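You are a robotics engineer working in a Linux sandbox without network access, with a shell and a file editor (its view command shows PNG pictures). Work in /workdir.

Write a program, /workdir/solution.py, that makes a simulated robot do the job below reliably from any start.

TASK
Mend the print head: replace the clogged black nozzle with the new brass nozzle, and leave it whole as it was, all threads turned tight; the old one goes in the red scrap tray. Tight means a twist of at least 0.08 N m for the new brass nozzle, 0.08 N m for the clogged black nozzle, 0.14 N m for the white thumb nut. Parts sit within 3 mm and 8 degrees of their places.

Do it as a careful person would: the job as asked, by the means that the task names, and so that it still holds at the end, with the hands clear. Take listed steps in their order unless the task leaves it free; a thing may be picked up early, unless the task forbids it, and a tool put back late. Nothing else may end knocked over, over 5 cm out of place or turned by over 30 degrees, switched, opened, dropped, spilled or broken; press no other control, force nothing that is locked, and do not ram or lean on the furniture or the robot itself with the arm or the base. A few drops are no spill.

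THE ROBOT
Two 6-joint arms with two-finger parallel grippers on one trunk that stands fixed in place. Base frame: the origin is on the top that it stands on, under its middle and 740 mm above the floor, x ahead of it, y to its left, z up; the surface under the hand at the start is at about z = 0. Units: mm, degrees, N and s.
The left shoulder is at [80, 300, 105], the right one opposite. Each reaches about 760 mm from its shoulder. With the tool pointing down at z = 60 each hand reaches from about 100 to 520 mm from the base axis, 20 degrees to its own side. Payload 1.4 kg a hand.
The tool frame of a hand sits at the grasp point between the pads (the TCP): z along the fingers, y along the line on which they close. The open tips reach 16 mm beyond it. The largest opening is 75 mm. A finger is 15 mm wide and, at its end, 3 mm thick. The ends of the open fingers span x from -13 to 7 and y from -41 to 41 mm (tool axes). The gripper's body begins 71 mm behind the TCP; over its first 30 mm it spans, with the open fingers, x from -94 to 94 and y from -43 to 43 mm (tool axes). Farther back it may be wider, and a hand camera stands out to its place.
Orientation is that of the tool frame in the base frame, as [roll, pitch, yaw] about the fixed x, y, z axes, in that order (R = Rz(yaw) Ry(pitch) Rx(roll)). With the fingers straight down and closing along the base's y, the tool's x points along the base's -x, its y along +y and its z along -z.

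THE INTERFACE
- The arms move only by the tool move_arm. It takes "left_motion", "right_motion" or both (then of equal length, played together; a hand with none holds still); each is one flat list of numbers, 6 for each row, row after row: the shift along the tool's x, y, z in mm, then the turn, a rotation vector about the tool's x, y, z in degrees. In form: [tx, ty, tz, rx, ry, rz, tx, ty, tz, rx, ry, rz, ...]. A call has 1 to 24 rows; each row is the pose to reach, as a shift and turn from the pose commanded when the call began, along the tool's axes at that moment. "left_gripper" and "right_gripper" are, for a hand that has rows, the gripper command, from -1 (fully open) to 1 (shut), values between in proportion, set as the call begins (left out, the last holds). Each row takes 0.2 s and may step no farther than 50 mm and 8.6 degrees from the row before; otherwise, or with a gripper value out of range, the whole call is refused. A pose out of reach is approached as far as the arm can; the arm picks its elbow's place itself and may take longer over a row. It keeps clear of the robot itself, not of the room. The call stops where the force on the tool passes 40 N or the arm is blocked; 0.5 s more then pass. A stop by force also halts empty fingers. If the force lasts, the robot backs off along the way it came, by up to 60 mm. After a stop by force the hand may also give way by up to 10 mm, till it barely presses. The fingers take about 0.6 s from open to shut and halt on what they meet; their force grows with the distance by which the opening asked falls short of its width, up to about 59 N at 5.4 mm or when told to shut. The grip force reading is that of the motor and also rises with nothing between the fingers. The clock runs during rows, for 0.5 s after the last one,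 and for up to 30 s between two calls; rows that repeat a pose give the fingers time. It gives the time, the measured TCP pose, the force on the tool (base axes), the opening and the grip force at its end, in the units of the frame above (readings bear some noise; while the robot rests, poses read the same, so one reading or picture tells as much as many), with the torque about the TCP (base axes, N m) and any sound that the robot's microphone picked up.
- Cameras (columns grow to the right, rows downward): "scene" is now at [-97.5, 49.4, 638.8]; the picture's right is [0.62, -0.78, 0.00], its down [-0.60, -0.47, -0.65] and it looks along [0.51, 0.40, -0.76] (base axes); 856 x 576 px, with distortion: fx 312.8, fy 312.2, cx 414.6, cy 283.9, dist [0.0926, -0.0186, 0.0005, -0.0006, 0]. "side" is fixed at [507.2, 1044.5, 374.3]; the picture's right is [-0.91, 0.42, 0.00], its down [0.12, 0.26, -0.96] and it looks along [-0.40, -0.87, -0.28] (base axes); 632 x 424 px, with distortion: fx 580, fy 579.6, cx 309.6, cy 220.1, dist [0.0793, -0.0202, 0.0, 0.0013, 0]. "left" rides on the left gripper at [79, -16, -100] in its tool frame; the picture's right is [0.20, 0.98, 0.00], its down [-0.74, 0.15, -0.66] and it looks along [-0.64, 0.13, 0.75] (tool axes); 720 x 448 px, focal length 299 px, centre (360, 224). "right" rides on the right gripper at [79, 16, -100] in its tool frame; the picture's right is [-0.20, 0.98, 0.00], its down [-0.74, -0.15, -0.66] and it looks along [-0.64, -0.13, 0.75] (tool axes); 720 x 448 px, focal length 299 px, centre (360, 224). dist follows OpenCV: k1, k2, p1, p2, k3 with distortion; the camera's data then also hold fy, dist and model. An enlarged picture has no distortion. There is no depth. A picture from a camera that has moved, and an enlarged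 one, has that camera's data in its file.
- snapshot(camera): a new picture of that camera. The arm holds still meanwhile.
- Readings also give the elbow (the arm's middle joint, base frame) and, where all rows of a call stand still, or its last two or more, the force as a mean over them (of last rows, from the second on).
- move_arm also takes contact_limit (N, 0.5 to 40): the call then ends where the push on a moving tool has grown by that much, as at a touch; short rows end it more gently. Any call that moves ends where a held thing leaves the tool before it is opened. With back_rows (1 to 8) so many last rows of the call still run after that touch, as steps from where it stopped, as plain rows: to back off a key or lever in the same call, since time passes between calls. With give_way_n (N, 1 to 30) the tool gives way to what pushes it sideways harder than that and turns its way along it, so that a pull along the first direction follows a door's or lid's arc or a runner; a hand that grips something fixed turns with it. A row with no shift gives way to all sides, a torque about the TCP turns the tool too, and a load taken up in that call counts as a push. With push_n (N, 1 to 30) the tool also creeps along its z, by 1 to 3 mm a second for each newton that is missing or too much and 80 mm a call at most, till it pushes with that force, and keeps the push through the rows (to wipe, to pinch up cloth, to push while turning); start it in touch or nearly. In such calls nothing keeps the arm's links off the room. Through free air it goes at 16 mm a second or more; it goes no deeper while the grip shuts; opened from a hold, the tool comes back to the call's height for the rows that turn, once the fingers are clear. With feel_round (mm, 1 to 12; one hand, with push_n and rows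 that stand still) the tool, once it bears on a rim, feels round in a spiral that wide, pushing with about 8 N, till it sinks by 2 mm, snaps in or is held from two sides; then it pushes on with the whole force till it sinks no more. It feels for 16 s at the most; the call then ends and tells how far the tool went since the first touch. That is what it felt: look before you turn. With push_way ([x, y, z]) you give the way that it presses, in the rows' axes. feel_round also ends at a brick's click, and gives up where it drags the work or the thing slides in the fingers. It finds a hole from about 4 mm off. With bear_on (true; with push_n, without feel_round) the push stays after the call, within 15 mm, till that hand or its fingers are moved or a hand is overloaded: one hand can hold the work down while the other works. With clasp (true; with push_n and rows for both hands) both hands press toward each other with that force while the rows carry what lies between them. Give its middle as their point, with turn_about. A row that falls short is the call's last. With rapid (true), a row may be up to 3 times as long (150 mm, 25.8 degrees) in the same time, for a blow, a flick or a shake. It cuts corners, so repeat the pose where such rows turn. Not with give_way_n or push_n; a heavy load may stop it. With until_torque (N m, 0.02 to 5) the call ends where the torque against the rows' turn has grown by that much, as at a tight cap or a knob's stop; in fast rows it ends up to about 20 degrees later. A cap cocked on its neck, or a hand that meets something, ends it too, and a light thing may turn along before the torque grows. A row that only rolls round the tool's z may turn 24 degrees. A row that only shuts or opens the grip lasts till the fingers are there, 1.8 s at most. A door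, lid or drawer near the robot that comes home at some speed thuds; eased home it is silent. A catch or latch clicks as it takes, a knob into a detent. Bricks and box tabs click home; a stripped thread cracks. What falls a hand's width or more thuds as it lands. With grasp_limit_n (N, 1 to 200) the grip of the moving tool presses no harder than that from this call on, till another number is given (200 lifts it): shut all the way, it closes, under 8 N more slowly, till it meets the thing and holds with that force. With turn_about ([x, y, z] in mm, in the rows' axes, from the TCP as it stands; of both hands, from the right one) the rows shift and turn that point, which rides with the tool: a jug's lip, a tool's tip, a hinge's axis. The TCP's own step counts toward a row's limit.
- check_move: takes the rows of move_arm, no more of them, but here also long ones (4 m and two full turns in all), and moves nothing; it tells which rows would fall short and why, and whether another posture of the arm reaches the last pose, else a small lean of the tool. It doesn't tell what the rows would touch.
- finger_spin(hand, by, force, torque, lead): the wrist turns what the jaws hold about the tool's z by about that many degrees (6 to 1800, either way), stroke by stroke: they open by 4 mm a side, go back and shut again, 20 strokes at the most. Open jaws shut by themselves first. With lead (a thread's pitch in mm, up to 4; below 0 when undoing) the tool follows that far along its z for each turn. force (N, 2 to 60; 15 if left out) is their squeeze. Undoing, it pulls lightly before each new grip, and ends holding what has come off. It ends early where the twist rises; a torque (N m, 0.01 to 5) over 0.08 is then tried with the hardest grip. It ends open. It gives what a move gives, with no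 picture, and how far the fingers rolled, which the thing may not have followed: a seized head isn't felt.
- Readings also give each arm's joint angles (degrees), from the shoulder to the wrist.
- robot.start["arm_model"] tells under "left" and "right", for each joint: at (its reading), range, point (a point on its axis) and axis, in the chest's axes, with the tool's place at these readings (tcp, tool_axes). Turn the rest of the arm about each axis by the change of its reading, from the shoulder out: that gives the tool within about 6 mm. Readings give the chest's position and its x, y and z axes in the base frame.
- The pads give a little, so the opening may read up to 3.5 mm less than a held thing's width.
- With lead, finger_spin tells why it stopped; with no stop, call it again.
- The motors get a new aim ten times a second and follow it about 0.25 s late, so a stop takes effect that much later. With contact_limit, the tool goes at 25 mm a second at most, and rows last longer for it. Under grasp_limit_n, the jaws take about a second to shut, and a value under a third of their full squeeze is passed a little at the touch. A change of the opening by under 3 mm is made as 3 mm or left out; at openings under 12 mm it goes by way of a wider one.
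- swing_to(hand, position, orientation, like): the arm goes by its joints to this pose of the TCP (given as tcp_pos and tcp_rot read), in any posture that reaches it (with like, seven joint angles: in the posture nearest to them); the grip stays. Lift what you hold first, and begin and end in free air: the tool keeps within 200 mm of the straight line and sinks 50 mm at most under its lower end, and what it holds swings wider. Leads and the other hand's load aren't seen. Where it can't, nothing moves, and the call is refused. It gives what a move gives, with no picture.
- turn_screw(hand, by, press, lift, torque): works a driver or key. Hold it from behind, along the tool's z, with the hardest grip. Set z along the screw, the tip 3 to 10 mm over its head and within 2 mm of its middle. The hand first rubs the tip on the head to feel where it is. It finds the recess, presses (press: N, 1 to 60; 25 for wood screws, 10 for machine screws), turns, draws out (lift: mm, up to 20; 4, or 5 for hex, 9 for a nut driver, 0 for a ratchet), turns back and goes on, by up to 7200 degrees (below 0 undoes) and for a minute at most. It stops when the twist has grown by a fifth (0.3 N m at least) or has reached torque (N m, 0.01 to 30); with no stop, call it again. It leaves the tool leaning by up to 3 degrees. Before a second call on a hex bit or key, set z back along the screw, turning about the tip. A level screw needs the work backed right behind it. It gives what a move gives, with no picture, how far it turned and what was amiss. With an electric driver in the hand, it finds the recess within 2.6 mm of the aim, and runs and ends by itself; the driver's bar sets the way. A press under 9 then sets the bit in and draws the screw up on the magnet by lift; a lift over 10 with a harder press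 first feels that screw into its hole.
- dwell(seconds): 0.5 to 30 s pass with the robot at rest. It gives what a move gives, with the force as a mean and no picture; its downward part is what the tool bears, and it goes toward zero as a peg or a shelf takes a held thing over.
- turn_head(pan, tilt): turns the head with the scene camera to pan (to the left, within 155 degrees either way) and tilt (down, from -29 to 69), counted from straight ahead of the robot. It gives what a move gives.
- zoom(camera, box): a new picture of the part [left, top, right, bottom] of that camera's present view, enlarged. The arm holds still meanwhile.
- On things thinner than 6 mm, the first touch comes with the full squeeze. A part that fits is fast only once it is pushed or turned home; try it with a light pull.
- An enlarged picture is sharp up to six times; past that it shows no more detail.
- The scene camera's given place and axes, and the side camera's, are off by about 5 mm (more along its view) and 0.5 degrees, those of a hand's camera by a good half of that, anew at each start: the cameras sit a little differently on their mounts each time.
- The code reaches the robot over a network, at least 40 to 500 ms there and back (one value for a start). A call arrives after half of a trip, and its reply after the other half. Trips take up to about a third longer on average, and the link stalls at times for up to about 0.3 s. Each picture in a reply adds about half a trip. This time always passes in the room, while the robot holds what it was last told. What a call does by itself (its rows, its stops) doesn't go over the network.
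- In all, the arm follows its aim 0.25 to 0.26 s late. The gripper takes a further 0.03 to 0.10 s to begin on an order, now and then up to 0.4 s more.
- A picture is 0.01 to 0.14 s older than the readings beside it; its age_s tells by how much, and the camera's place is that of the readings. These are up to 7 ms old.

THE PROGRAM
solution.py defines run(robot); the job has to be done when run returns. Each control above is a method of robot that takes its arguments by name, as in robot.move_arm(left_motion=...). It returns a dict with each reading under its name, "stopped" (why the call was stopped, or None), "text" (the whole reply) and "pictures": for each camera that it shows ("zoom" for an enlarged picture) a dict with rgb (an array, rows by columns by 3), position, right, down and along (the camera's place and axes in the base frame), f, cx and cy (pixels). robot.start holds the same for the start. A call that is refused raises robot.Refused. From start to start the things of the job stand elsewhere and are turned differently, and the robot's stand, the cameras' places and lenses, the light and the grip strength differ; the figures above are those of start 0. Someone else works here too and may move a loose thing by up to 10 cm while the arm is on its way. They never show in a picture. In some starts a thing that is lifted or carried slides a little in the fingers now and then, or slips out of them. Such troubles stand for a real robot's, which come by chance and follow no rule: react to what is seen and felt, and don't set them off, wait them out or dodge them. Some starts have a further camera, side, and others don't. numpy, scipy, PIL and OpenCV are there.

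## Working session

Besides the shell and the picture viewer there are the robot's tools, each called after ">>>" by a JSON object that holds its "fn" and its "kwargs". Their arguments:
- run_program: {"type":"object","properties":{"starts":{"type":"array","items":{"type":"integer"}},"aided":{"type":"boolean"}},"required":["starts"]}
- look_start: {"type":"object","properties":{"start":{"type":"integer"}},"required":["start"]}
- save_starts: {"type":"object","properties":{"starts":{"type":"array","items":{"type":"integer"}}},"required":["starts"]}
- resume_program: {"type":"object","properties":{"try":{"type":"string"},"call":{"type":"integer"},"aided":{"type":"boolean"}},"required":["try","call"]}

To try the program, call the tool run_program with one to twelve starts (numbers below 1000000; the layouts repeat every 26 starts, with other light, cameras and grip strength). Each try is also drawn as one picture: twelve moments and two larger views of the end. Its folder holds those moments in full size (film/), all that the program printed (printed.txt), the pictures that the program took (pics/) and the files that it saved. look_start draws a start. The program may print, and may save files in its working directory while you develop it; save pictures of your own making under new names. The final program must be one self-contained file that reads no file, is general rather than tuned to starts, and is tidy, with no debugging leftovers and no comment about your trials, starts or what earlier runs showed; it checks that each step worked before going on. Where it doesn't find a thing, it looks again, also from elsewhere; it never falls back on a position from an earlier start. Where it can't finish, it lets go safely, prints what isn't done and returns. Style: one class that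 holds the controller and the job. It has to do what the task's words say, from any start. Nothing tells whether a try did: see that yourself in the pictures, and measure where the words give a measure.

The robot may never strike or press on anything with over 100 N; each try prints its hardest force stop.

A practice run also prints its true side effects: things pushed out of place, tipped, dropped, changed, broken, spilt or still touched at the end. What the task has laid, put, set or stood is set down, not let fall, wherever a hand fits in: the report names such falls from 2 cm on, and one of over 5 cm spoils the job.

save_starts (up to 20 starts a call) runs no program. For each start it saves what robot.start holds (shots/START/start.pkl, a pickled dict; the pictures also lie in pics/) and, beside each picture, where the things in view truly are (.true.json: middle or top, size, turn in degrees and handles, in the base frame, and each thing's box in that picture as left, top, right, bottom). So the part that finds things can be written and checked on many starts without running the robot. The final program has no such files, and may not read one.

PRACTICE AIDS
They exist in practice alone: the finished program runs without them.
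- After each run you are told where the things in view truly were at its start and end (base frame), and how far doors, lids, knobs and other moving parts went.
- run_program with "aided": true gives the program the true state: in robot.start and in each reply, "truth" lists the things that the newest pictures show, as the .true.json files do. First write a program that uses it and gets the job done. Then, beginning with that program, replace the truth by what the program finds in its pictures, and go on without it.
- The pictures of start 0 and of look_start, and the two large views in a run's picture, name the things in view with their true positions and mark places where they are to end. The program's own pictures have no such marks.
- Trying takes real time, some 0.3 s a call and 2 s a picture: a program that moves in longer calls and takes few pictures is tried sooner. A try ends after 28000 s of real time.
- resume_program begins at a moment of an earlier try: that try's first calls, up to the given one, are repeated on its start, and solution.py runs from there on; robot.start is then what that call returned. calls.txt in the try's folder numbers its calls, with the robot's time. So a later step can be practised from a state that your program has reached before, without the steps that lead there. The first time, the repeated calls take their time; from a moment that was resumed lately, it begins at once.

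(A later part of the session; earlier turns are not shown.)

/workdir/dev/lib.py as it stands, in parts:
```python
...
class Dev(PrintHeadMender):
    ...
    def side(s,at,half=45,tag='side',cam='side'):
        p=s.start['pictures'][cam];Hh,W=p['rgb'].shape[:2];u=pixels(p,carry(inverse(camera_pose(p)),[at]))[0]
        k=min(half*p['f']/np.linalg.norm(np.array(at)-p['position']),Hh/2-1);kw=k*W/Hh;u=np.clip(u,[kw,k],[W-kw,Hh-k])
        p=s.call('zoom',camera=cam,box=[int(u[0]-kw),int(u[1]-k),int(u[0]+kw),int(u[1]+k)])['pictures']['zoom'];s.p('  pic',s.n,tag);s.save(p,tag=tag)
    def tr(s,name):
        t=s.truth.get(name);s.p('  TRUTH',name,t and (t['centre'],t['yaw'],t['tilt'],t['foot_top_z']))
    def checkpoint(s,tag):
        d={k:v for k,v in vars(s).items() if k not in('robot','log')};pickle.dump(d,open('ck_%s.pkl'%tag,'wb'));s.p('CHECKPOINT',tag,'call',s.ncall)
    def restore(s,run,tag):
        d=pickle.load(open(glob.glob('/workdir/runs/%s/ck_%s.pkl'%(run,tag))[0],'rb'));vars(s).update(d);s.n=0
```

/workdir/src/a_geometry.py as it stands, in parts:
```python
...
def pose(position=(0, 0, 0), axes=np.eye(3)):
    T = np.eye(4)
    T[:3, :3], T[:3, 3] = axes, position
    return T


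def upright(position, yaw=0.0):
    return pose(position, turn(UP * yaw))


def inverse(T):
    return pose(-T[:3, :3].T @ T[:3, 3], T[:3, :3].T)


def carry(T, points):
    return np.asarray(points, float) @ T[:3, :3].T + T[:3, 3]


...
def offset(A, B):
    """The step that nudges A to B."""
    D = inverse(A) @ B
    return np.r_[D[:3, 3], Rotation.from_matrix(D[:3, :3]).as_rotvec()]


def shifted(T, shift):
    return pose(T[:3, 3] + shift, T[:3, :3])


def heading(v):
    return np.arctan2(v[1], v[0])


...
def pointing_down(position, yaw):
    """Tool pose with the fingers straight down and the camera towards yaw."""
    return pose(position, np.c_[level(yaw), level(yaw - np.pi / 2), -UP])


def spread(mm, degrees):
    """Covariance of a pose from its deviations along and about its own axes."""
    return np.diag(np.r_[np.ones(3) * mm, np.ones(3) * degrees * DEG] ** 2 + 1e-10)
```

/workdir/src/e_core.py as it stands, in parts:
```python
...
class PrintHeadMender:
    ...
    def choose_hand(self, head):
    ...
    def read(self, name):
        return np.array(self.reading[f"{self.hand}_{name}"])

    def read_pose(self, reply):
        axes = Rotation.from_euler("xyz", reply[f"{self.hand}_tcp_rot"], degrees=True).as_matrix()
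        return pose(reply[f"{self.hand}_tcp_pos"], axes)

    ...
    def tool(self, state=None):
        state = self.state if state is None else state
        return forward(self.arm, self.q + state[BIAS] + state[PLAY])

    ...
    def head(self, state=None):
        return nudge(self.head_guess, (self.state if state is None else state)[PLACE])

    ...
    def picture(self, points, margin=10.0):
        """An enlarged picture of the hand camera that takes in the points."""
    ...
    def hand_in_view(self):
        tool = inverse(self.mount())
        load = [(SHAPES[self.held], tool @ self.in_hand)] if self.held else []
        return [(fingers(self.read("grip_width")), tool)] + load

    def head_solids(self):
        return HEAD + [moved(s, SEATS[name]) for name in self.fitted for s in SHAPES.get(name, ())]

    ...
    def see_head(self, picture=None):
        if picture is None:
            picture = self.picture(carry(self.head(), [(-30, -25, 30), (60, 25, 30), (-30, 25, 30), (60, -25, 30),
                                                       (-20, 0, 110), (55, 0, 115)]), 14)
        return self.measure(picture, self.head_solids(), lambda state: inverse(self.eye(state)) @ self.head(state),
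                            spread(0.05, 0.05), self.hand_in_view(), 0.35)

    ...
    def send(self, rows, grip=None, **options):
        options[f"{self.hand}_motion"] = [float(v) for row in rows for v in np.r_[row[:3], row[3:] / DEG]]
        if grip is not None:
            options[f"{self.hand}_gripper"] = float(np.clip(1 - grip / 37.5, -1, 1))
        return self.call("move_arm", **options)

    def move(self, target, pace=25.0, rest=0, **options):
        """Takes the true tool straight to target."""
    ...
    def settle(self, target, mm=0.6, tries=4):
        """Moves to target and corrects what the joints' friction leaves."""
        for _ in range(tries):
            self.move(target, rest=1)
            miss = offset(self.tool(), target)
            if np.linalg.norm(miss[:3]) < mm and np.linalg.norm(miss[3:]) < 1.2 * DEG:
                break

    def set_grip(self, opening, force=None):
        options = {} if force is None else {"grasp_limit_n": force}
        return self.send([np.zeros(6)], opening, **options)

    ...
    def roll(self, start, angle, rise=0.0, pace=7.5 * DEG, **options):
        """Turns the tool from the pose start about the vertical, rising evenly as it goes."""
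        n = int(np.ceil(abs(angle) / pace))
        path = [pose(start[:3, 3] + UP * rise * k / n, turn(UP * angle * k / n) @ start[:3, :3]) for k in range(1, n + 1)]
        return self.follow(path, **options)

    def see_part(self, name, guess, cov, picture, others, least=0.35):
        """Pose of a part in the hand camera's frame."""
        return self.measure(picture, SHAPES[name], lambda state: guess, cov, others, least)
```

```bash
cd /workdir && cat src/e_core.py dev/lib.py solution.py
```

```text
# ---------------------------------------------------------------- the controller and the job

# Parts of the estimate: the joints' constant errors, their play, the hand camera's seat, the print head.
BIAS, PLAY, MOUNT, PLACE = slice(0, 6), slice(6, 12), slice(12, 18), slice(18, 24)
PLAY_SIZE = np.array([0.15, 0.12, 0.12, 0.3, 0.3, 0.4]) * DEG
SHAPES = {"nut": NUT, "duct": DUCT, "sock": SOCK, "new nozzle": NOZZLE}
SEATS = {"nut": pose(STUD + 106.5 * UP), "duct": pose(STUD + 90 * UP), "sock": pose(85 * UP),
         "old nozzle": pose(85.5 * UP), "new nozzle": pose(85.5 * UP)}


class PrintHeadMender:
    def __init__(self, robot):
        self.robot = robot
        self.start = robot.start
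        self.reading = robot.start
        self.fitted = ["old nozzle", "sock", "duct", "nut"]
        self.held = None
        self.in_hand = None

    # ------------------------------------------------------------ readings and the estimate

    def choose_hand(self, head):
        self.hand = "left" if head[1, 3] > 0 else "right"
        self.arm = arm_model(self.start, self.hand)
        self.lens = self.start["pictures"][self.hand]
        self.mount_read = inverse(self.read_pose(self.start)) @ camera_pose(self.lens)
        self.head_guess = head
        self.state = np.zeros(24)
        self.cov = np.diag(np.r_[np.array([1.2, 1.2, 1.2, 2.5, 2.5, 2.5]) * DEG, PLAY_SIZE,
                                 [2.6] * 3, [0.4 * DEG] * 3, 7, 7, 0.3, 0.1 * DEG, 0.1 * DEG, 3 * DEG] ** 2)
        self.q = self.arm.zero
        self.note_pose(self.read_pose(self.reading))

    def read(self, name):
        return np.array(self.reading[f"{self.hand}_{name}"])

    def read_pose(self, reply):
        axes = Rotation.from_euler("xyz", reply[f"{self.hand}_tcp_rot"], degrees=True).as_matrix()
        return pose(reply[f"{self.hand}_tcp_pos"], axes)

    def note_pose(self, tool):
        """Takes a pose as the motors read it; the further a joint went, the less its error is known."""
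        q = joints_for(self.arm, tool, self.read("joint angles")[JOINTS] * DEG)
        q = self.read("joint angles")[JOINTS] * DEG if q is None else q
        travel = np.abs(q - self.q)
        keep = np.ones(24)
        keep[PLAY] = np.exp(-0.1 - travel / (2 * DEG))
        self.state *= keep
        self.cov *= np.outer(keep, keep)
        self.cov[PLAY, PLAY] += np.diag(PLAY_SIZE ** 2 * (1 - keep[PLAY] ** 2))
        self.cov[BIAS, BIAS] += np.diag((0.3 * DEG) ** 2 * travel * [0.2, 1, 1, 1, 0.5, 0.2])
        self.q = q

    def call(self, control, **arguments):
        reply = getattr(self.robot, control)(**arguments)
        if "left_tcp_pos" in reply:
            self.reading = reply
            self.note_pose(self.read_pose(reply))
        return reply

    def error(self):
        return self.state[BIAS] + self.state[PLAY]

    def tool(self, state=None):
        state = self.state if state is None else state
        return forward(self.arm, self.q + state[BIAS] + state[PLAY])

    def mount(self, state=None):
        return nudge(self.mount_read, (self.state if state is None else state)[MOUNT])

    def eye(self, state=None):
        return self.tool(state) @ self.mount(state)

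    def head(self, state=None):
        return nudge(self.head_guess, (self.state if state is None else state)[PLACE])

    # ------------------------------------------------------------ looking with the hand camera

    def picture(self, points, margin=10.0):
        """An enlarged picture of the hand camera that takes in the points."""
        size = np.array(self.lens["rgb"].shape[1::-1])
        X = carry(inverse(self.eye()), points)
        uv = np.clip(pixels(self.lens, X), 0, size)
        half = (np.ptp(uv, axis=0) / 2 + margin * self.lens["f"] / max(X[:, 2].mean(), 50)) / size
        half = np.clip(half.max(), 0.09, 0.49) * size
        middle = np.clip((uv.min(0) + uv.max(0)) / 2, half, size - half)
        corners = [int(v) for v in np.r_[middle - half, middle + half]]
        picture = self.call("zoom", camera=self.hand, box=corners)["pictures"]["zoom"]
        self.note_pose(camera_pose(picture) @ inverse(self.mount_read))
        return picture

    def hand_in_view(self):
        tool = inverse(self.mount())
        load = [(SHAPES[self.held], tool @ self.in_hand)] if self.held else []
        return [(fingers(self.read("grip_width")), tool)] + load

    def head_solids(self):
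        return HEAD + [moved(s, SEATS[name]) for name in self.fitted for s in SHAPES.get(name, ())]

    def measure(self, picture, solids, predict, own_cov, others, least):
        """Fits the solids near predict(state), their pose in the camera, and learns from a good fit."""
        guess = predict(self.state)
        H = np.stack([offset(guess, predict(self.state + 1e-5 * e)) / 1e-5 for e in np.eye(24)], 1)
        cov = H @ self.cov @ H.T + own_cov
        fit = track(picture, solids, guess, 2 * cov + spread(0.5, 0.3), others)
        fit.good = fit.score >= least
        if fit.good:
            seen = refine(picture, solids, fit.pose, guess, cov, others, (3, 3))
            gain = np.linalg.inv(cov)
            miss = gain @ offset(guess, seen.pose)
            gain = gain - gain @ np.linalg.inv(gain + seen.info) @ gain
            self.state = self.state + self.cov @ H.T @ miss
            self.cov = self.cov - self.cov @ H.T @ gain @ H @ self.cov
            fit.pose = seen.pose
        return fit

    def see_fingers(self):
        opening = float(self.read("grip_width"))
        picture = self.picture(carry(self.tool(), [(0, y * (opening / 2 + 8), z) for y in (-1, 1) for z in (16, -22)]), 6)
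        return self.measure(picture, fingers(opening), lambda state: inverse(self.mount(state)),
                            spread(0.1, 0.1), (), 0.35).good

    def see_head(self, picture=None):
        if picture is None:
            picture = self.picture(carry(self.head(), [(-30, -25, 30), (60, 25, 30), (-30, 25, 30), (60, -25, 30),
                                                       (-20, 0, 110), (55, 0, 115)]), 14)
        return self.measure(picture, self.head_solids(), lambda state: inverse(self.eye(state)) @ self.head(state),
                            spread(0.05, 0.05), self.hand_in_view(), 0.35)

    # ------------------------------------------------------------ moving

    def send(self, rows, grip=None, **options):
        options[f"{self.hand}_motion"] = [float(v) for row in rows for v in np.r_[row[:3], row[3:] / DEG]]
        if grip is not None:
            options[f"{self.hand}_gripper"] = float(np.clip(1 - grip / 37.5, -1, 1))
        return self.call("move_arm", **options)

    def move(self, target, pace=25.0, rest=0, **options):
        """Takes the true tool straight to target."""
        q = joints_for(self.arm, target, self.q + self.error())
        step = offset(forward(self.arm, self.q), forward(self.arm, q - self.error()))
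        n = int(np.ceil(max(np.linalg.norm(step[:3]) / pace, np.linalg.norm(step[3:]) / (8 * DEG), 1)))
        if n + rest > 24:
            self.move(nudge(self.tool(), offset(self.tool(), target) / 2), pace, **options)
            return self.move(target, pace, rest, **options)
        return self.send([step * min(k + 1, n) / n for k in range(n + rest)], **options)

    def settle(self, target, mm=0.6, tries=4):
        """Moves to target and corrects what the joints' friction leaves."""
        for _ in range(tries):
            self.move(target, rest=1)
            miss = offset(self.tool(), target)
            if np.linalg.norm(miss[:3]) < mm and np.linalg.norm(miss[3:]) < 1.2 * DEG:
                break

    def set_grip(self, opening, force=None):
        options = {} if force is None else {"grasp_limit_n": force}
        return self.send([np.zeros(6)], opening, **options)

    def follow(self, path, **options):
        """Takes the true tool through the poses of path, one row each."""
        here, q, rows = forward(self.arm, self.q), self.q + self.error(), []
        for T in path:
            q = joints_for(self.arm, T, q)
            rows.append(offset(here, forward(self.arm, q - self.error())))
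        return self.send(rows, **options)

    def roll(self, start, angle, rise=0.0, pace=7.5 * DEG, **options):
        """Turns the tool from the pose start about the vertical, rising evenly as it goes."""
        n = int(np.ceil(abs(angle) / pace))
        path = [pose(start[:3, 3] + UP * rise * k / n, turn(UP * angle * k / n) @ start[:3, :3]) for k in range(1, n + 1)]
        return self.follow(path, **options)

    def see_part(self, name, guess, cov, picture, others, least=0.35):
        """Pose of a part in the hand camera's frame."""
        return self.measure(picture, SHAPES[name], lambda state: guess, cov, others, least)
"dev access to the source parts + logging"
import glob,pickle,sys,os,time
for _f in sorted(glob.glob('/workdir/src/*.py')): exec(compile(open(_f).read(),_f,'exec'))
np.set_printoptions(precision=2,suppress=True,linewidth=200)
T00=time.time()
K=np.array([1,1,1,1/DEG,1/DEG,1/DEG])
def draw(p,fits):
    im=p['rgb'].copy()
    for f in fits:
        for u,g in zip(pixels(p,carry(f.pose,f.edges.points)),f.found):
            im[int(np.clip(u[1],0,im.shape[0]-1)),int(np.clip(u[0],0,im.shape[1]-1))]=(0,255,0) if g>.4 else (255,0,255)
    return im
class Dev(PrintHeadMender):
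    def __init__(s,robot):
        s.n=0;s.ncall=0;s.truth={};s.log=open('log.txt','w',buffering=1)
        super().__init__(robot)
        for t in robot.start.get('truth',[]): s.truth[t['name']]=t
    def p(s,*a): print(*a,file=s.log)
    def call(s,control,**a):
        r=super().call(control,**a);s.ncall+=1
        for t in r.get('truth',[]): s.truth[t['name']]=t
        if 'left_tcp_pos' in r and hasattr(s,'hand'):
            T=inverse(s.head())@s.tool()
            ex=[l for l in r['text'].split('\n') if not l.startswith(('clock','left_','right_','chest','head pan','left joints','right joints'))]
            m=a.get(s.hand+'_motion')
            s.p('#%d %.0fs/%.0f'%(s.ncall,r['clock'],time.time()-T00),control,np.array(m[-6:]).round(1) if m else '',{k.replace(s.hand+'_',''):(round(v,2) if isinstance(v,float) else v) for k,v in a.items() if 'motion' not in k and k!='hand'} or '',
              '-> p',T[:3,3].round(1),'z',(T[:2,2]/DEG).round(1),'j6 %.0f'%(s.q[5]/DEG),'F',s.read('force'),'Tz',s.read('torque')[2],'w',s.read('grip_width'),s.read('grasp_force'),*ex)
        return r
    def save(s,p,fits=(),tag=''):
        q={k:v for k,v in p.items() if isinstance(k,str)}
        if hasattr(s,'hand'): q.update(eye=s.eye(),tool=s.tool(),head=s.head(),mount=s.mount(),width=float(s.read('grip_width')),hand=s.hand,in_hand=s.in_hand,held=s.held,fitted=list(s.fitted),q=s.q)
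        q.update(tag=tag,fits=list(fits),truth=dict(s.truth));pickle.dump(q,open('p%03d.pkl'%s.n,'wb'));s.n+=1
    def measure(s,picture,solids,predict,own_cov,others,least):
        g=predict(s.state);f=super().measure(picture,solids,predict,own_cov,others,least);tag=sys._getframe(1).f_code.co_name
        s.p('  pic',s.n,tag,'score %.2f n %d'%(f.score,len(f.found)),'surprise',(offset(g,f.pose)*K).round(1));s.save(picture,[f],tag);return f
    def shot(s,points,margin=10,tag=''):
        p=s.picture(np.atleast_2d(points),margin);s.p('  pic',s.n,tag);s.save(p,tag=tag);return p
    def side(s,at,half=45,tag='side',cam='side'):
        p=s.start['pictures'][cam];Hh,W=p['rgb'].shape[:2];u=pixels(p,carry(inverse(camera_pose(p)),[at]))[0]
        k=min(half*p['f']/np.linalg.norm(np.array(at)-p['position']),Hh/2-1);kw=k*W/Hh;u=np.clip(u,[kw,k],[W-kw,Hh-k])
        p=s.call('zoom',camera=cam,box=[int(u[0]-kw),int(u[1]-k),int(u[0]+kw),int(u[1]+k)])['pictures']['zoom'];s.p('  pic',s.n,tag);s.save(p,tag=tag)
    def tr(s,name):
        t=s.truth.get(name);s.p('  TRUTH',name,t and (t['centre'],t['yaw'],t['tilt'],t['foot_top_z']))
    def checkpoint(s,tag):
        d={k:v for k,v in vars(s).items() if k not in('robot','log')};pickle.dump(d,open('ck_%s.pkl'%tag,'wb'));s.p('CHECKPOINT',tag,'call',s.ncall)
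    def restore(s,run,tag):
        d=pickle.load(open(glob.glob('/workdir/runs/%s/ck_%s.pkl'%(run,tag))[0],'rb'));vars(s).update(d);s.n=0
import sys;sys.path.insert(0,'/workdir/dev')
from lib import *
def run(robot):
    s=Dev(robot);s.restore('009_start1','nut')
    c=carry(s.head(),STUD);yaw=heading(s.arm.points[0]-c);s.fitted.remove('nut');z=106.5
    for i in range(7):
        T=pointing_down(c+UP*(z+8.5),yaw-88*DEG)
        s.move(T);s.settle(T,tries=2);s.set_grip(0,30)
        if i==0:
            for k in range(10):
                s.send([np.r_[0,0,0,0,0,-1.5*DEG]]);s.tr('white thumb nut')
            s.roll(pose(T[:3,3],s.tool()[:3,:3]),160*DEG,0.5)
        else: s.roll(T,176*DEG,0.5)
        s.set_grip(30)
        p=s.picture(carry(s.head(),[(-20,-25,30),(60,25,30),(-20,25,30),(60,-25,30),(42,0,125)]),10);s.see_head(p);H=inverse(s.eye())@s.head()
        f=s.see_part('nut',H@pose(STUD+z*UP),spread([.3,.3,1.5],.5),p,s.hand_in_view()+[(s.head_solids(),H)]);P=(inverse(H)@f.pose)[:3,3];z=P[2];s.p('NUT',P);s.tr('white thumb nut')
    s.side(c+UP*105)
    s.checkpoint('nut2')
```

View /workdir/start0/pics/000_scene.png

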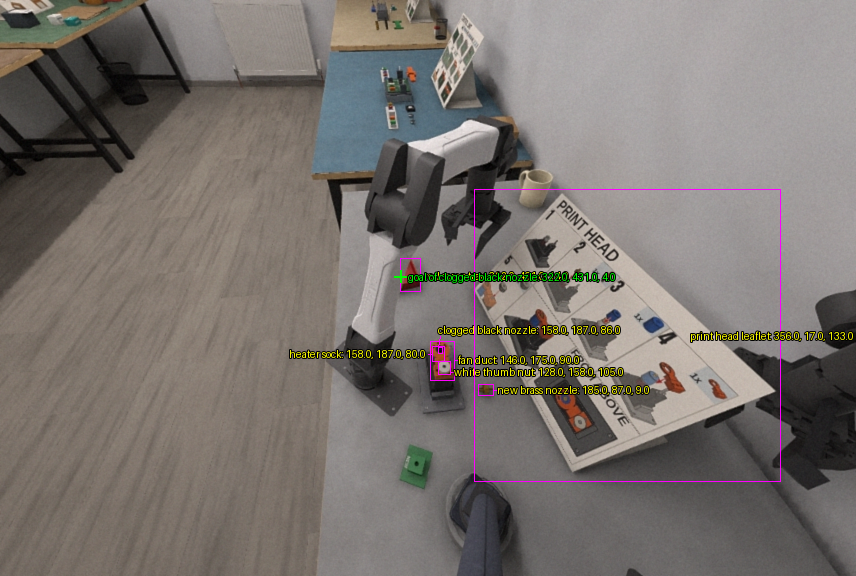

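```bash
cd /workdir && cat dev/mont.py dev/lg; ls runs/010_start1 runs/010_start1/film; cat shots/1/pics/000_scene.true.json | head -150; dev/lg 010 | tail -20
```

```text
import sys,pickle,glob,cv2,numpy as np
def mont(ims,out='/workdir/v/a.png',cols=2,w=None):
    if w: ims=[cv2.resize(i,(w,i.shape[0]*w//i.shape[1]),interpolation=cv2.INTER_AREA) for i in ims]
    h=max(i.shape[0] for i in ims);w=max(i.shape[1] for i in ims);rows=-(-len(ims)//cols)
    M=np.zeros((rows*h,cols*w,3),np.uint8)
    for k,i in enumerate(ims): M[k//cols*h:k//cols*h+i.shape[0],k%cols*w:k%cols*w+i.shape[1]]=i
    cv2.imwrite(out,M[...,::-1])
def load(run,n):
    r,s=(str(run)+':*').split(':')[:2]
    return pickle.load(open(glob.glob('/workdir/runs/%03d_start%s/p%03d.pkl'%(int(r),s,n))[0],'rb'))
if __name__=='__main__':
    sys.path.insert(0,'/workdir/dev');from lib import draw
    run=sys.argv[1];cols=int(sys.argv[2]);w=int(sys.argv[3]);ims=[]
    for a in sys.argv[4:]:
        for n in (range(int(a.split('-')[0]),int(a.split('-')[1])+1) if '-' in a else [int(a)]):
            p=load(run,n);i=draw(p,p.get('fits',[]));cv2.putText(i,'%d %s'%(n,p.get('tag','')),(5,25),0,.8,(255,255,0),2);ims.append(i)
    mont(ims,cols=cols,w=w)
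#!/bin/bash
# last run's log (or run glob $1)
d=$(ls -dt /workdir/runs/${1:-*}* | head -1); echo $d; sed 's/  */ /g; s/\[ /[/g; s/\. / /g; s/\.\]/]/g; s/move_arm //; s/-0 /0 /g' $d/log.txt
runs/010_start1:
calls.txt
ck_nut2.pkl
film
film.png
log.txt
p000.pkl
p001.pkl
p002.pkl
p003.pkl
p004.pkl
p005.pkl
p006.pkl
p007.pkl
p008.pkl
p009.pkl
p010.pkl
p011.pkl
p012.pkl
p013.pkl
p014.pkl
pics
printed.txt
solution.py

runs/010_start1/film:
00_0s.png
01_14s.png
02_19s.png
03_30s.png
04_45s.png
05_60s.png
06_68s.png
07_83s.png
08_98s.png
09_113s.png
10_120s.png
11_130s.png
{"time_s": 0.0, "things": [{"name": "fan duct", "centre": [287.0, 317.0, 90.0], "size": [72.0, 38.0, 16.0], "yaw": -135.0, "tilt": 0, "foot_top_z": [82.0, 98.0], "box": [319, 286, 348, 321]}, {"name": "new brass nozzle", "centre": [132.0, 200.0, 9.0], "size": [18.0, 18.0, 33.0], "yaw": -22.0, "tilt": 90, "foot_top_z": [0.0, 18.0], "box": [351, 406, 365, 420]}, {"name": "heater sock", "centre": [299.0, 329.0, 80.0], "size": [28.0, 28.0, 27.0], "yaw": -135.0, "tilt": 0, "foot_top_z": [66.0, 93.0], "box": [324, 292, 334, 307]}, {"name": "white thumb nut", "centre": [269.0, 299.0, 105.0], "size": [22.0, 22.0, 13.0], "yaw": -135.0, "tilt": 0, "foot_top_z": [98.0, 111.0], "box": [329, 299, 342, 312]}, {"name": "clogged black nozzle", "centre": [299.0, 329.0, 86.0], "size": [18.0, 18.0, 33.0], "yaw": -135.0, "tilt": 0, "foot_top_z": [69.0, 102.0], "box": [327, 292, 332, 297]}, {"name": "red scrap tray inside", "top": [433.0, 566.0, 4.0], "size": [100.0, 70.0], "yaw": -145.0}, {"name": "print head leaflet", "centre": [527.0, 148.0, 133.0], "size": [420.0, 193.0, 265.0], "yaw": -132.0, "tilt": 0, "foot_top_z": [0.0, 265.0], "box": [373, 124, 558, 352]}, {"name": "brass brush", "centre": [194.0, -363.0, 9.0], "size": [160.0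, 14.0, 18.0], "yaw": -123.0, "tilt": 0, "foot_top_z": [0.0, 18.0], "box": [664, 451, 751, 521]}, {"name": "red scrap tray", "centre": [433.0, 566.0, 14.0], "size": [110.0, 80.0, 28.0], "yaw": -145.0, "tilt": 0, "foot_top_z": [0.0, 28.0]}, {"name": "nozzle stand", "centre": [156.0, 114.0, 9.0], "size": [56.0, 44.0, 17.0], "yaw": -128.0, "tilt": 0, "foot_top_z": [0.0, 17.0], "box": [390, 397, 428, 438]}]}#69 107s/83 [0.3 0 -0.3 -0.1 0 -1.2] -> p [41.5 0 117.2] z [0.1 -0.2] j6 -74 F [-4.2 0.6 -3.4] Tz -0.01 w 30.0 0.0
#70 108s/84 [0 0 0 0 0 0] {'grasp_limit_n': 30, 'gripper': 1.0} -> p [41.4 0.3 117.5] z [-0.1 0 ] j6 -74 F [2.4 -0.6 2.2] Tz -0.03 w 20.8 28.8
#71 113s/88 [-0.3 3.7 0 0.3 0.3 -177.1] -> p [41.9 -0.7 118 ] z [0.3 0.3] j6 77 F [3.7 -1.6 0.3] Tz -0.08 w 20.8 29.7
#72 114s/89 [0 0 0 0 0 0] {'gripper': 0.2} -> p [41.5 -1.6 117.8] z [0.2 -0.3] j6 79 F [0.3 0.1 -2.7] Tz -0.07 w 29.6 0.0
 pic 10 see_head score 0.63 n 688 surprise [-0.2 -0.2 0 0 0 0 ]
 pic 11 see_part score 0.50 n 1170 surprise [0.1 0 0.5 0 0 0 ]
NUT [42.07 0 109.4 ]
 TRUTH white thumb nut ([269.0, 299.0, 107.0], -163.0, 0, [101.0, 114.0])
#74 120s/92 [1.4 4.2 -0.7 0 -0.9 176.1] -> p [43.2 -0.1 117.8] z [-0.4 0.5] j6 -71 F [4.3 -0.8 1.9] Tz 0.08 w 29.6 0.0
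#75 121s/93 [0.8 0.9 -0.1 0.6 0.1 2.3] -> p [41 -0.5 118.8] z [0.1 -0.2] j6 -75 F [-1.1 -1 -1.1] Tz 0.07 w 29.6 0.1
#76 122s/93 [-1.1 -0.6 0.9 -0.2 -0.1 -1.2] -> p [42.2 -1.2 117.9] z [0.1 -0.3] j6 -74 F [3.7 -0.6 2.3] Tz -0.09 w 29.6 0.0
#77 123s/94 [0 0 0 0 0 0] {'grasp_limit_n': 30, 'gripper': 1.0} -> p [41.3 -0.4 118 ] z [-0.3 0.1] j6 -74 F [5.2 -0.6 2.5] Tz -0.02 w 20.8 29.2
#78 128s/99 [-0.9 4.1 0 0.2 0.6 -177.2] -> p [42.8 0.3 118 ] z [0.1 0 ] j6 78 F [3.1 0.1 0.3] Tz -0.08 w 20.8 28.6
#79 130s/100 [0 0 0 0 0 0] {'gripper': 0.2} -> p [43.1 1.1 118.3] z [0 -0.1] j6 80 F [2.3 0.3 0.5] Tz -0.09 w 30.0 0.2
 pic 12 see_head score 0.64 n 710 surprise [0.2 0.2 0 0 0 -0.1]
 pic 13 see_part score 0.51 n 1170 surprise [0.1 0 0.5 0 0 0 ]
NUT [42.08 0 109.9 ]
 TRUTH white thumb nut ([269.0, 299.0, 108.0], 14.0, 0, [101.0, 114.0])
 pic 14 side
CHECKPOINT nut2 call 81
```

```bash
cd /workdir && cat > solution.py <<'E'
import sys;sys.path.insert(0,'/workdir/dev')
from lib import *
def run(robot):
    s=Dev(robot);s.restore('010_start1','nut2')
    c=carry(s.head(),STUD);yaw=heading(s.arm.points[0]-c);z=109.9
    def look():
        nonlocal z
        p=s.picture(carry(s.head(),[(-20,-25,30),(60,25,30),(-20,25,30),(60,-25,30),(42,0,135)]),10);s.see_head(p);H=inverse(s.eye())@s.head()
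        f=s.see_part('nut',H@pose(STUD+z*UP),spread([.3,.3,2.5],.5),p,s.hand_in_view()+[(s.head_solids(),H)]);P=(inverse(H)@f.pose)[:3,3];z=P[2];s.p('NUT',P);s.tr('white thumb nut')
    for i in range(8):
        T=pointing_down(c+UP*(z+8.5),yaw-100*DEG)
        s.move(T);s.settle(T,tries=1);s.set_grip(0,30)
        s.roll(T,200*DEG,0.55);z0=z
        s.move(shifted(s.tool(),UP*4),pace=1,rest=2)
        look()
        if z>z0+2.5: break
        s.move(pose(c+UP*(z+8.5),s.tool()[:3,:3]))
        s.set_grip(30)
    s.side(c+UP*105)
    s.checkpoint('nut3')
E
```

```text
(no output)
```

>>> {"fn": "resume_program", "kwargs": {"try": "010_start1", "call": 81, "aided": true}}

```text
start 1: the program crashed; ended at 134 s after 4 calls; force stops 0; side effects: hot nut is still touched; picture: runs/011_start1/film.png
truly, at the start (base frame, mm): fan duct middle [287.0, 317.0, 90.0], turned -135.0 degrees; new brass nozzle middle [132.0, 200.0, 9.0], turned -22.0 degrees; heater sock middle [299.0, 329.0, 80.0], turned -135.0 degrees; white thumb nut middle [269.0, 299.0, 105.0], turned -135.0 degrees; clogged black nozzle middle [299.0, 329.0, 86.0], turned -135.0 degrees; red scrap tray inside top [433.0, 566.0, 4.0], turned -145.0 degrees; print head leaflet middle [527.0, 148.0, 133.0], turned -132.0 degrees; brass brush middle [194.0, -363.0, 9.0], turned -123.0 degrees; red scrap tray middle [433.0, 566.0, 14.0], turned -145.0 degrees; nozzle stand middle [156.0, 114.0, 9.0], turned -128.0 degrees
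truly, at the end (base frame, mm): fan duct middle [287.0, 317.0, 90.0], turned -135.0 degrees; new brass nozzle middle [132.0, 200.0, 9.0], turned -22.0 degrees; heater sock middle [299.0, 329.0, 80.0], turned -135.0 degrees; white thumb nut middle [269.0, 299.0, 108.0], turned 14.0 degrees; clogged black nozzle middle [299.0, 329.0, 86.0], turned -135.0 degrees; red scrap tray inside top [433.0, 566.0, 4.0], turned -145.0 degrees; brass brush middle [194.0, -363.0, 9.0], turned -123.0 degrees; nozzle stand middle [156.0, 114.0, 9.0], turned -128.0 degrees; print head leaflet middle [527.0, 148.0, 133.0], turned -132.0 degrees; red scrap tray middle [433.0, 566.0, 14.0], turned -145.0 degrees
Traceback (most recent call last):
  File "solution.py", line 13, in run
    s.roll(T,200*DEG,0.55);z0=z
    ~~~~~~^^^^^^^^^^^^^^^^
  File "/workdir/src/e_core.py", line 173, in roll
    return self.follow(path, **options)
           ~~~~~~~~~~~^^^^^^^^^^^^^^^^^
  File "/workdir/src/e_core.py", line 167, in follow
    return self.send(rows, **options)
           ~~~~~~~~~^^^^^^^^^^^^^^^^^
  File "/workdir/src/e_core.py", line 137, in send
    return self.call("move_arm", **options)
           ~~~~~~~~~^^^^^^^^^^^^^^^^^^^^^^^
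  File "/workdir/dev/lib.py", line 20, in call
    r=super().call(control,**a);s.ncall+=1
  File "/workdir/src/e_core.py", line 56, in call
    reply = getattr(self.robot, control)(**arguments)
Refused: motion must be a list of 6 to 144 entries
```

```bash
cd /workdir && dev/lg | grep -v pic | cut -c1-170
```

```text
/workdir/runs/011_start1
#82 132s/90 [-1.7 4.6 -0.7 0.1 0.4 -172 ] -> p [41.8 -0.8 118.4] z [0 0] j6 117 F [3.2 -0.8 1.4] Tz -0.09 w 30.0 0.0 left hand out of reach, approached as far as the arm 
#83 133s/91 [-0.8 3.9 -0.4 0 0.2 -135.1] -> p [41.2 -1.4 118.4] z [0 0] j6 117 F [1 -0.9 1.1] Tz -0.06 w 30.0 0.1 left hand out of reach, approached as far as the arm can
#84 134s/91 [0 0 0 0 0 0] {'grasp_limit_n': 30, 'gripper': 1.0} -> p [41.6 -1.2 118.3] z [-0.1 0 ] j6 117 F [4.6 1.2 2 ] Tz -0.09 w 20.8 28.8
```

```bash
cd /workdir && head -c 1500 runs/009_start1/calls.txt; echo; dev/lg 009 | grep -v pic | cut -c1-170 | head -50; ls runs; dev/lg 008 | grep -v pic | cut -c1-170 | head -40
```

```text
1 0.1 s zoom
2 1.3 s move_arm
3 1.3 s zoom
4 2.3 s move_arm
5 4.4 s move_arm
6 4.5 s zoom
7 8.5 s move_arm
8 8.6 s zoom
9 10.8 s move_arm
10 10.9 s zoom
11 12.2 s move_arm
12 13.1 s move_arm
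13 14.1 s move_arm
14 15.0 s move_arm
15 15.1 s zoom
16 16.3 s move_arm
17 17.3 s move_arm
18 18.2 s move_arm
19 19.2 s move_arm
20 19.2 s zoom
21 19.5 s zoom
22 82.1 s finger_spin
23 82.1 s zoom
24 82.2 s zoom
25 106.6 s finger_spin
26 106.7 s zoom
27 106.7 s zoom

/workdir/runs/009_start1
#2 1s [0 0 0 0 0 0] {'gripper': 0.04} -> p [-47.4 93.8 130.6] z [0 0.6] j6 1 F [0.6 -0.2 0.4] Tz -0.04 w 36.0 0.2
mount [0.22 2.37 0.73 -0.5 0.04 -0.14]
#4 2s [-0.1 -0.1 -19.4 0 0 0 ] -> p [-50.1 95.7 149.5] z [-0.8 1.3] j6 1 F [-6.9 0.2 -2.6] Tz -0.02 w 36.0 0.1
#5 4s [132.8 3.7 -2 0.4 1.6 60.7] -> p [45.1 -1.7 150.6] z [1 -0.5] j6 -49 F [3.3 -0.6 1.5] Tz 0.03 w 36.0 0.1
#7 8s [-0.8 3.9 1.5 -0.4 -1.2 -119.5] -> p [42.7 0.3 149.3] z [0.2 -0.2] j6 49 F [4 0.7 2.1] Tz -0.05 w 36.0 0.1
#9 11s [0 -1.5 1.2 0.1 -0.4 54.9] -> p [43.9 1.3 148 ] z [-0.1 0.1] j6 6 F [-3.9 1.5 -3.3] Tz 0.06 w 36.0 0.1
state [[0.13 -0.13 0.34 -0.2 -0.11 -2.59]
 [-0.1 -0.01 0.03 0 -0.03 0.1 ]
 [0.25 2.49 0.7 -0.45 0.03 -0.14]
 [-0.95 -0.9 0.01 -0.01 0 -0.11]]
#11 12s [-0.8 1.4 15.8 0.1 0.1 3.6] -> p [39.8 -0.3 133.1] z [0 -0.1] j6 1 F [0.1 0.4 3.2] Tz 0.09 w 36.0 0.1
#12 13s [1.4 -1.8 1.1 0.1 -0.1 -0.8] -> p [41.2 0.1 131.4] z [-0.1 0 ] j6 1 F [5.3 0.7 1.5] Tz -0.06 w 36.0 0.1
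#13 14s [0.6 -0.4 -0.6 0.1 0.1 -1.1] -> p [41.5 -0.4 130.8] z [0 -0.1] j6 2 F [0.7 -0.4 -0.1] Tz -0.09 w 36.0 0.1
#14 15s [0.1 -0.6 -1.2 0.1 -0.1 -0.7] -> p [42.7 0.2 131.1] z [-0.1 0 ] j6 3 F [2.5 0.8 -0.3] Tz -0.08 w 36.0 0.0
#16 16s [-0.3 0.2 14.6 0.1 0.2 0.3] -> p [43.1 -0.8 119.3] z [0 -0.1] j6 3 F [-0.6 0.1 1.7] Tz -0.07 w 36.0 0.0
#17 17s [-1.2 0.1 2.8 0.1 -0.1 0.3] -> p [41.2 -0.1 116.9] z [-0.1 0.1] j6 3 F [-0.7 -0.5 2.4] Tz 0.02 w 36.0 0.1
#18 18s [0.7 -0.6 0.4 0 0.1 0.5] -> p [41.9 -0.1 115.4] z [-0.1 0.1] j6 3 F [2.2 -0.2 2.2] Tz 0.07 w 36.0 0.0
#19 19s [0.2 -0.1 -1.1 0 0.1 0.3] -> p [42.9 0.6 115.5] z [0 0] j6 3 F [-1.5 1.5 -1.4] Tz 0.09 w 36.0 0.0
CHECKPOINT nut call 21
#22 82s finger_spin {'by': -720, 'force': 30, 'lead': -1.0} -> p [43 2.2 113.4] z [-0.4 -0.5] j6 94 F [-3.6 -1.6 -3.2] Tz 0.08 w 75.2 0.1 fingers rolled: -171.0 strokes: 
 TRUTH white thumb nut ([269.0, 299.0, 105.0], 33.0, 0, [98.0, 111.0])
#25 107s finger_spin {'by': -720, 'force': 30, 'lead': -1.0} -> p [41.8 0.2 112.6] z [0.3 0.1] j6 117 F [4.1 -1.2 0.7] Tz -0.11 w 21.2 27.6 fingers rolled: -3.0 strokes: 
 TRUTH white thumb nut ([269.0, 299.0, 105.0], 34.0, 0, [98.0, 112.0])
CHECKPOINT nutoff call 27
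003_start4
004_start1
005_start1
006_start1
006_start2
007_start1
008_start1
009_start1
010_start1
011_start1
/workdir/runs/008_start1sed: can't read /workdir/runs/008_start1/log.txt: No such file or directory
```

```bash
cd /workdir && cat runs/007_start1/solution.py; cat runs/008_start1/solution.py; cut -c1-200 runs/007_start1/printed.txt | head -70
```

```text
import sys;sys.path.insert(0,'/workdir/dev')
from h import *
def run(robot):
    h=H(robot,'left')
    h.go(pose(down(180),[330,480,90]))
    for yaw in (245,155,110):
        h.go(pose(down(yaw),[330,480,90]),hold=1)
        h.pic('side',at=[330,480,150],half=120)
        h.pic('side',at=[330,480,105],half=50)
    h.go(pose(down(180),[330,450,90]))
    for g in (-1,-.5,0,.3,.5,.7,1):
        h.go(h.C,grip=g,hold=4);h.say(g);h.pic();h.pic(box=[240,130,480,280])
    h.go(pose(down(155),[330,480,90]),hold=1);h.pic('side',at=[330,480,105],half=50)
import sys;sys.path.insert(0,'/workdir/dev')
from h import *
def run(robot):
    h=H(robot,'left')
    P=np.array([330,500,110.]);v=robot.start['pictures']['side']['position']-P;v/=np.linalg.norm(v);print(v)
    h.go(pose(down(180),P))
    z=np.array([0,0,-1.]);z-=v*(z@v);z/=np.linalg.norm(z)
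    for y,g in((v,-1),(v,1),(np.cross(v,z),.4),(np.cross(v,z),1)):
        h.go(pose(np.c_[np.cross(y,z),y,z],P),hold=3,grip=g);h.say()
        h.pic('side',at=P-z*25,half=55)
-1 14.4 [330.2, 451.3, 90.3] [179.7, 0.2, 179.4] F [0.7, 0.4, 0.1] T [0.0, -0.03, -0.06] w 75.2 0.1 []
-0.5 16.4 [330.2, 451.5, 90.3] [179.7, 0.2, 179.5] F [-0.8, -0.7, 0.3] T [0.0, 0.0, -0.04] w 56.0 0.1 []
0 18.3 [330.8, 451.3, 90.7] [179.8, 0.0, 179.5] F [-4.6, -2.7, -3.5] T [0.05, 0.0, -0.04] w 38.0 0.0 []
0.3 20.2 [330.4, 451.4, 90.6] [179.8, 0.0, 179.5] F [4.1, 1.9, 2.0] T [-0.02, 0.02, -0.06] w 26.0 0.0 []
0.5 22.1 [330.2, 450.8, 90.0] [179.8, -0.1, 179.5] F [4.9, 3.8, 0.6] T [0.01, 0.01, -0.05] w 19.2 0.1 []
0.7 24.0 [330.2, 451.1, 90.2] [179.8, -0.1, 179.6] F [-2.3, -1.0, -3.4] T [0.0, -0.03, -0.06] w 11.2 0.1 []
1 25.9 [330.2, 451.3, 90.1] [179.8, -0.1, 179.6] F [-1.2, -0.4, -0.9] T [-0.02, -0.01, -0.05] w 0.0 39.3 []
```

```bash
cd /workdir && cat > solution.py <<'E'
import sys;sys.path.insert(0,'/workdir/dev')
from lib import *
def run(robot):
    s=Dev(robot);s.choose_hand(upright([299,329,0],-135*DEG))
    C=s.read_pose(s.reading);rng=np.random.default_rng(0)
    def go(T,n=1,rest=0,tag='',**o):
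        nonlocal C
        st=offset(C,T);r=s.send([st*min(k+1,n)/n for k in range(n+rest)],**o);C=T
        M=s.read_pose(r);print(tag,'%.1f'%r['clock'],(M[:3,3]-C[:3,3]).round(2),(offset(C,M)[3:]/DEG).round(2),s.read('force'),r['stopped'])
    B=pointing_down([300,450,115],np.pi*1.2)
    go(pointing_down([330,450,130],np.pi),8);go(B,8)
    for i in range(8): go(B,tag='hold')
    for i in range(6): go(B,rest=10,tag='hold10')
    for i in range(10): go(shifted(B,rng.normal(size=3)*2),tag='step')
    for i in range(10): go(shifted(B,rng.normal(size=3)*2),n=4,tag='step4')
    for i in range(6):
        go(shifted(B,UP*12),n=2,tag='   up');go(B,n=3,tag='down3')
    for i in range(6):
        go(shifted(B,UP*12),n=2,tag='   up');go(B,n=12,tag='down12')
E
```

```text
(no output)
```

>>> {"fn": "run_program", "kwargs": {"starts": [1]}}

```text
start 1: the program ran to its end; ended at 84 s after 60 calls; force stops 0; side effects: none; picture: runs/012_start1/film.png
truly, at the start (base frame, mm): fan duct middle [287.0, 317.0, 90.0], turned -135.0 degrees; new brass nozzle middle [132.0, 200.0, 9.0], turned -22.0 degrees; heater sock middle [299.0, 329.0, 80.0], turned -135.0 degrees; white thumb nut middle [269.0, 299.0, 105.0], turned -135.0 degrees; clogged black nozzle middle [299.0, 329.0, 86.0], turned -135.0 degrees; red scrap tray inside top [433.0, 566.0, 4.0], turned -145.0 degrees; print head leaflet middle [527.0, 148.0, 133.0], turned -132.0 degrees; brass brush middle [194.0, -363.0, 9.0], turned -123.0 degrees; red scrap tray middle [433.0, 566.0, 14.0], turned -145.0 degrees; nozzle stand middle [156.0, 114.0, 9.0], turned -128.0 degrees
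truly, at the end (base frame, mm): fan duct middle [287.0, 317.0, 90.0], turned -135.0 degrees; new brass nozzle middle [132.0, 200.0, 9.0], turned -22.0 degrees; heater sock middle [299.0, 329.0, 80.0], turned -135.0 degrees; white thumb nut middle [269.0, 299.0, 105.0], turned -135.0 degrees; clogged black nozzle middle [299.0, 329.0, 86.0], turned -135.0 degrees; red scrap tray inside top [433.0, 566.0, 4.0], turned -145.0 degrees; brass brush middle [194.0, -363.0, 9.0], turned -123.0 degrees; red scrap tray middle [433.0, 566.0, 14.0], turned -145.0 degrees; print head leaflet middle [527.0, 148.0, 133.0], turned -132.0 degrees; nozzle stand middle [156.0, 114.0, 9.0], turned -128.0 degrees
] [-5.4 -3.4 -2.9] None
step 33.0 [-0.23  1.43  0.3 ] [-0.3 -0.2  0.8] [-4.2 -1.2 -2. ] None
step 33.8 [-0.61  0.31  1.39] [-0.3 -0.   0.4] [ 1.  -0.3  1.3] None
step 34.5 [ 0.64  0.62 -0.24] [-0.3  0.1  0.4] [5.7 3.2 1.5] None
step4 35.9 [-0.38  0.22  0.02] [-0.3  0.2  0.2] [6.5 2.8 1.1] None
step4 37.2 [-0.78 -0.33  0.49] [-0.3 -0.2  0.4] [-6.3 -3.2 -2.5] None
step4 38.6 [ 1.01  1.16 -0.37] [-0.3 -0.2  0.2] [1.3 1.  0.8] None
step4 39.9 [-0.19  1.72 -0.43] [-0.3 -0.3  0.7] [-5.4 -2.1 -2.1] None
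step4 41.3 [-0.29  0.14  0.37] [-0.3  0.1  0.3] [-5.4 -4.3 -2.6] None
step4 42.6 [ 1.43  0.48 -1.82] [-0.3  0.  -0.2] [ 0.3 -1.1 -3.2] None
step4 44.0 [-1.6   0.37  0.29] [-0.3  0.1  0. ] [-5.2 -4.  -2.8] None
step4 45.4 [-0.28  0.51 -0.21] [-0.3  0.4 -0.1] [4.7 3.1 2.8] None
step4 46.7 [-0.12 -0.29  0.14] [-0.3  0.4 -0.1] [3.3 1.5 1.6] None
step4 48.1 [-1.49  0.57  0.92] [-0.3  0.3  0.6] [-2.5 -1.4 -1. ] None
   up 49.0 [1.6 2.3 0.1] [-0.3 -0.5  0.1] [-4.9 -3.8 -3.2] None
down3 50.2 [-2.2  0.7  1.1] [-0.3  0.4 -0.1] [2.6 1.4 2.3] None
   up 51.1 [ 0.5  2.3 -0.9] [-0.2 -0.3 -0.1] [-2.8 -1.7 -3.3] None
down3 52.3 [-1.8  0.1  1.5] [-0.3  0.3  0. ] [3.3 1.7 1.7] None
   up 53.3 [ 0.2  1.8 -0.7] [-0.2 -0.2 -0. ] [-1.8 -0.8 -3.2] None
down3 54.4 [-2.2 -0.9  0.7] [-0.3  0.5  0.2] [4.7 3.1 2.8] None
   up 55.4 [ 1.2  1.4 -1.7] [-0.2 -0.4  0.1] [-3.3 -1.6 -3.3] None
down3 56.5 [-1.5  0.8  1.1] [-0.3  0.2  0. ] [1.  0.5 2.8] None
   up 57.5 [ 0.5  1.1 -1.6] [-0.2 -0.2  0.1] [-0.9 -2.  -3.6] None
down3 58.6 [-2.5  0.1  1. ] [-0.3  0.4  0. ] [3.4 2.1 1.8] None
   up 59.6 [ 0.1  1.5 -1.4] [-0.2 -0.2 -0. ] [-1.6 -1.6 -3.3] None
down3 60.8 [-1.8  0.7  0.9] [-0.3  0.2  0. ] [0.6 1.  1.7] None
   up 61.7 [ 0.8  1.8 -1.2] [-0.2 -0.4 -0. ] [-3.4 -2.3 -2.6] None
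down12 64.7 [-1.1  0.7  1.3] [-0.3  0.1  0. ] [0.2 0.7 3.8] None
   up 65.7 [ 0.8  2.1 -0.2] [-0.2 -0.4 -0. ] [-3.8 -2.  -3. ] None
down12 68.6 [-1.2  0.7  1.3] [-0.3  0.1  0. ] [1.6 0.4 2. ] None
   up 69.6 [ 0.2  1.5 -2. ] [-0.2 -0.2 -0. ] [-3.  -0.3 -3. ] None
down12 72.5 [-0.7  0.7  1. ] [-0.2  0.1  0.1] [ 0.4 -0.5  2.4] None
   up 73.5 [ 1.   1.1 -1.6] [-0.2 -0.3  0.1] [-3.4 -1.  -2.7] None
down12 76.4 [-0.4  0.9  1.7] [-0.2 -0.   0.1] [-0.9  0.1  2.4] None
   up 77.4 [-0.3  1.6 -1.5] [-0.2 -0.1 -0.1] [-1.  -0.7 -1.9] None
down12 80.3 [-1.1  0.4  0.7] [-0.2  0.2  0.1] [ 1.4 -0.3  2.6] None
   up 81.3 [ 0.3  1.4 -1.4] [-0.2 -0.3 -0. ] [-1.3 -1.5 -2.6] None
down12 84.3 [-0.8  0.2  0.7] [-0.2  0.2  0.1] [0.4 0.9 1.5] None
```

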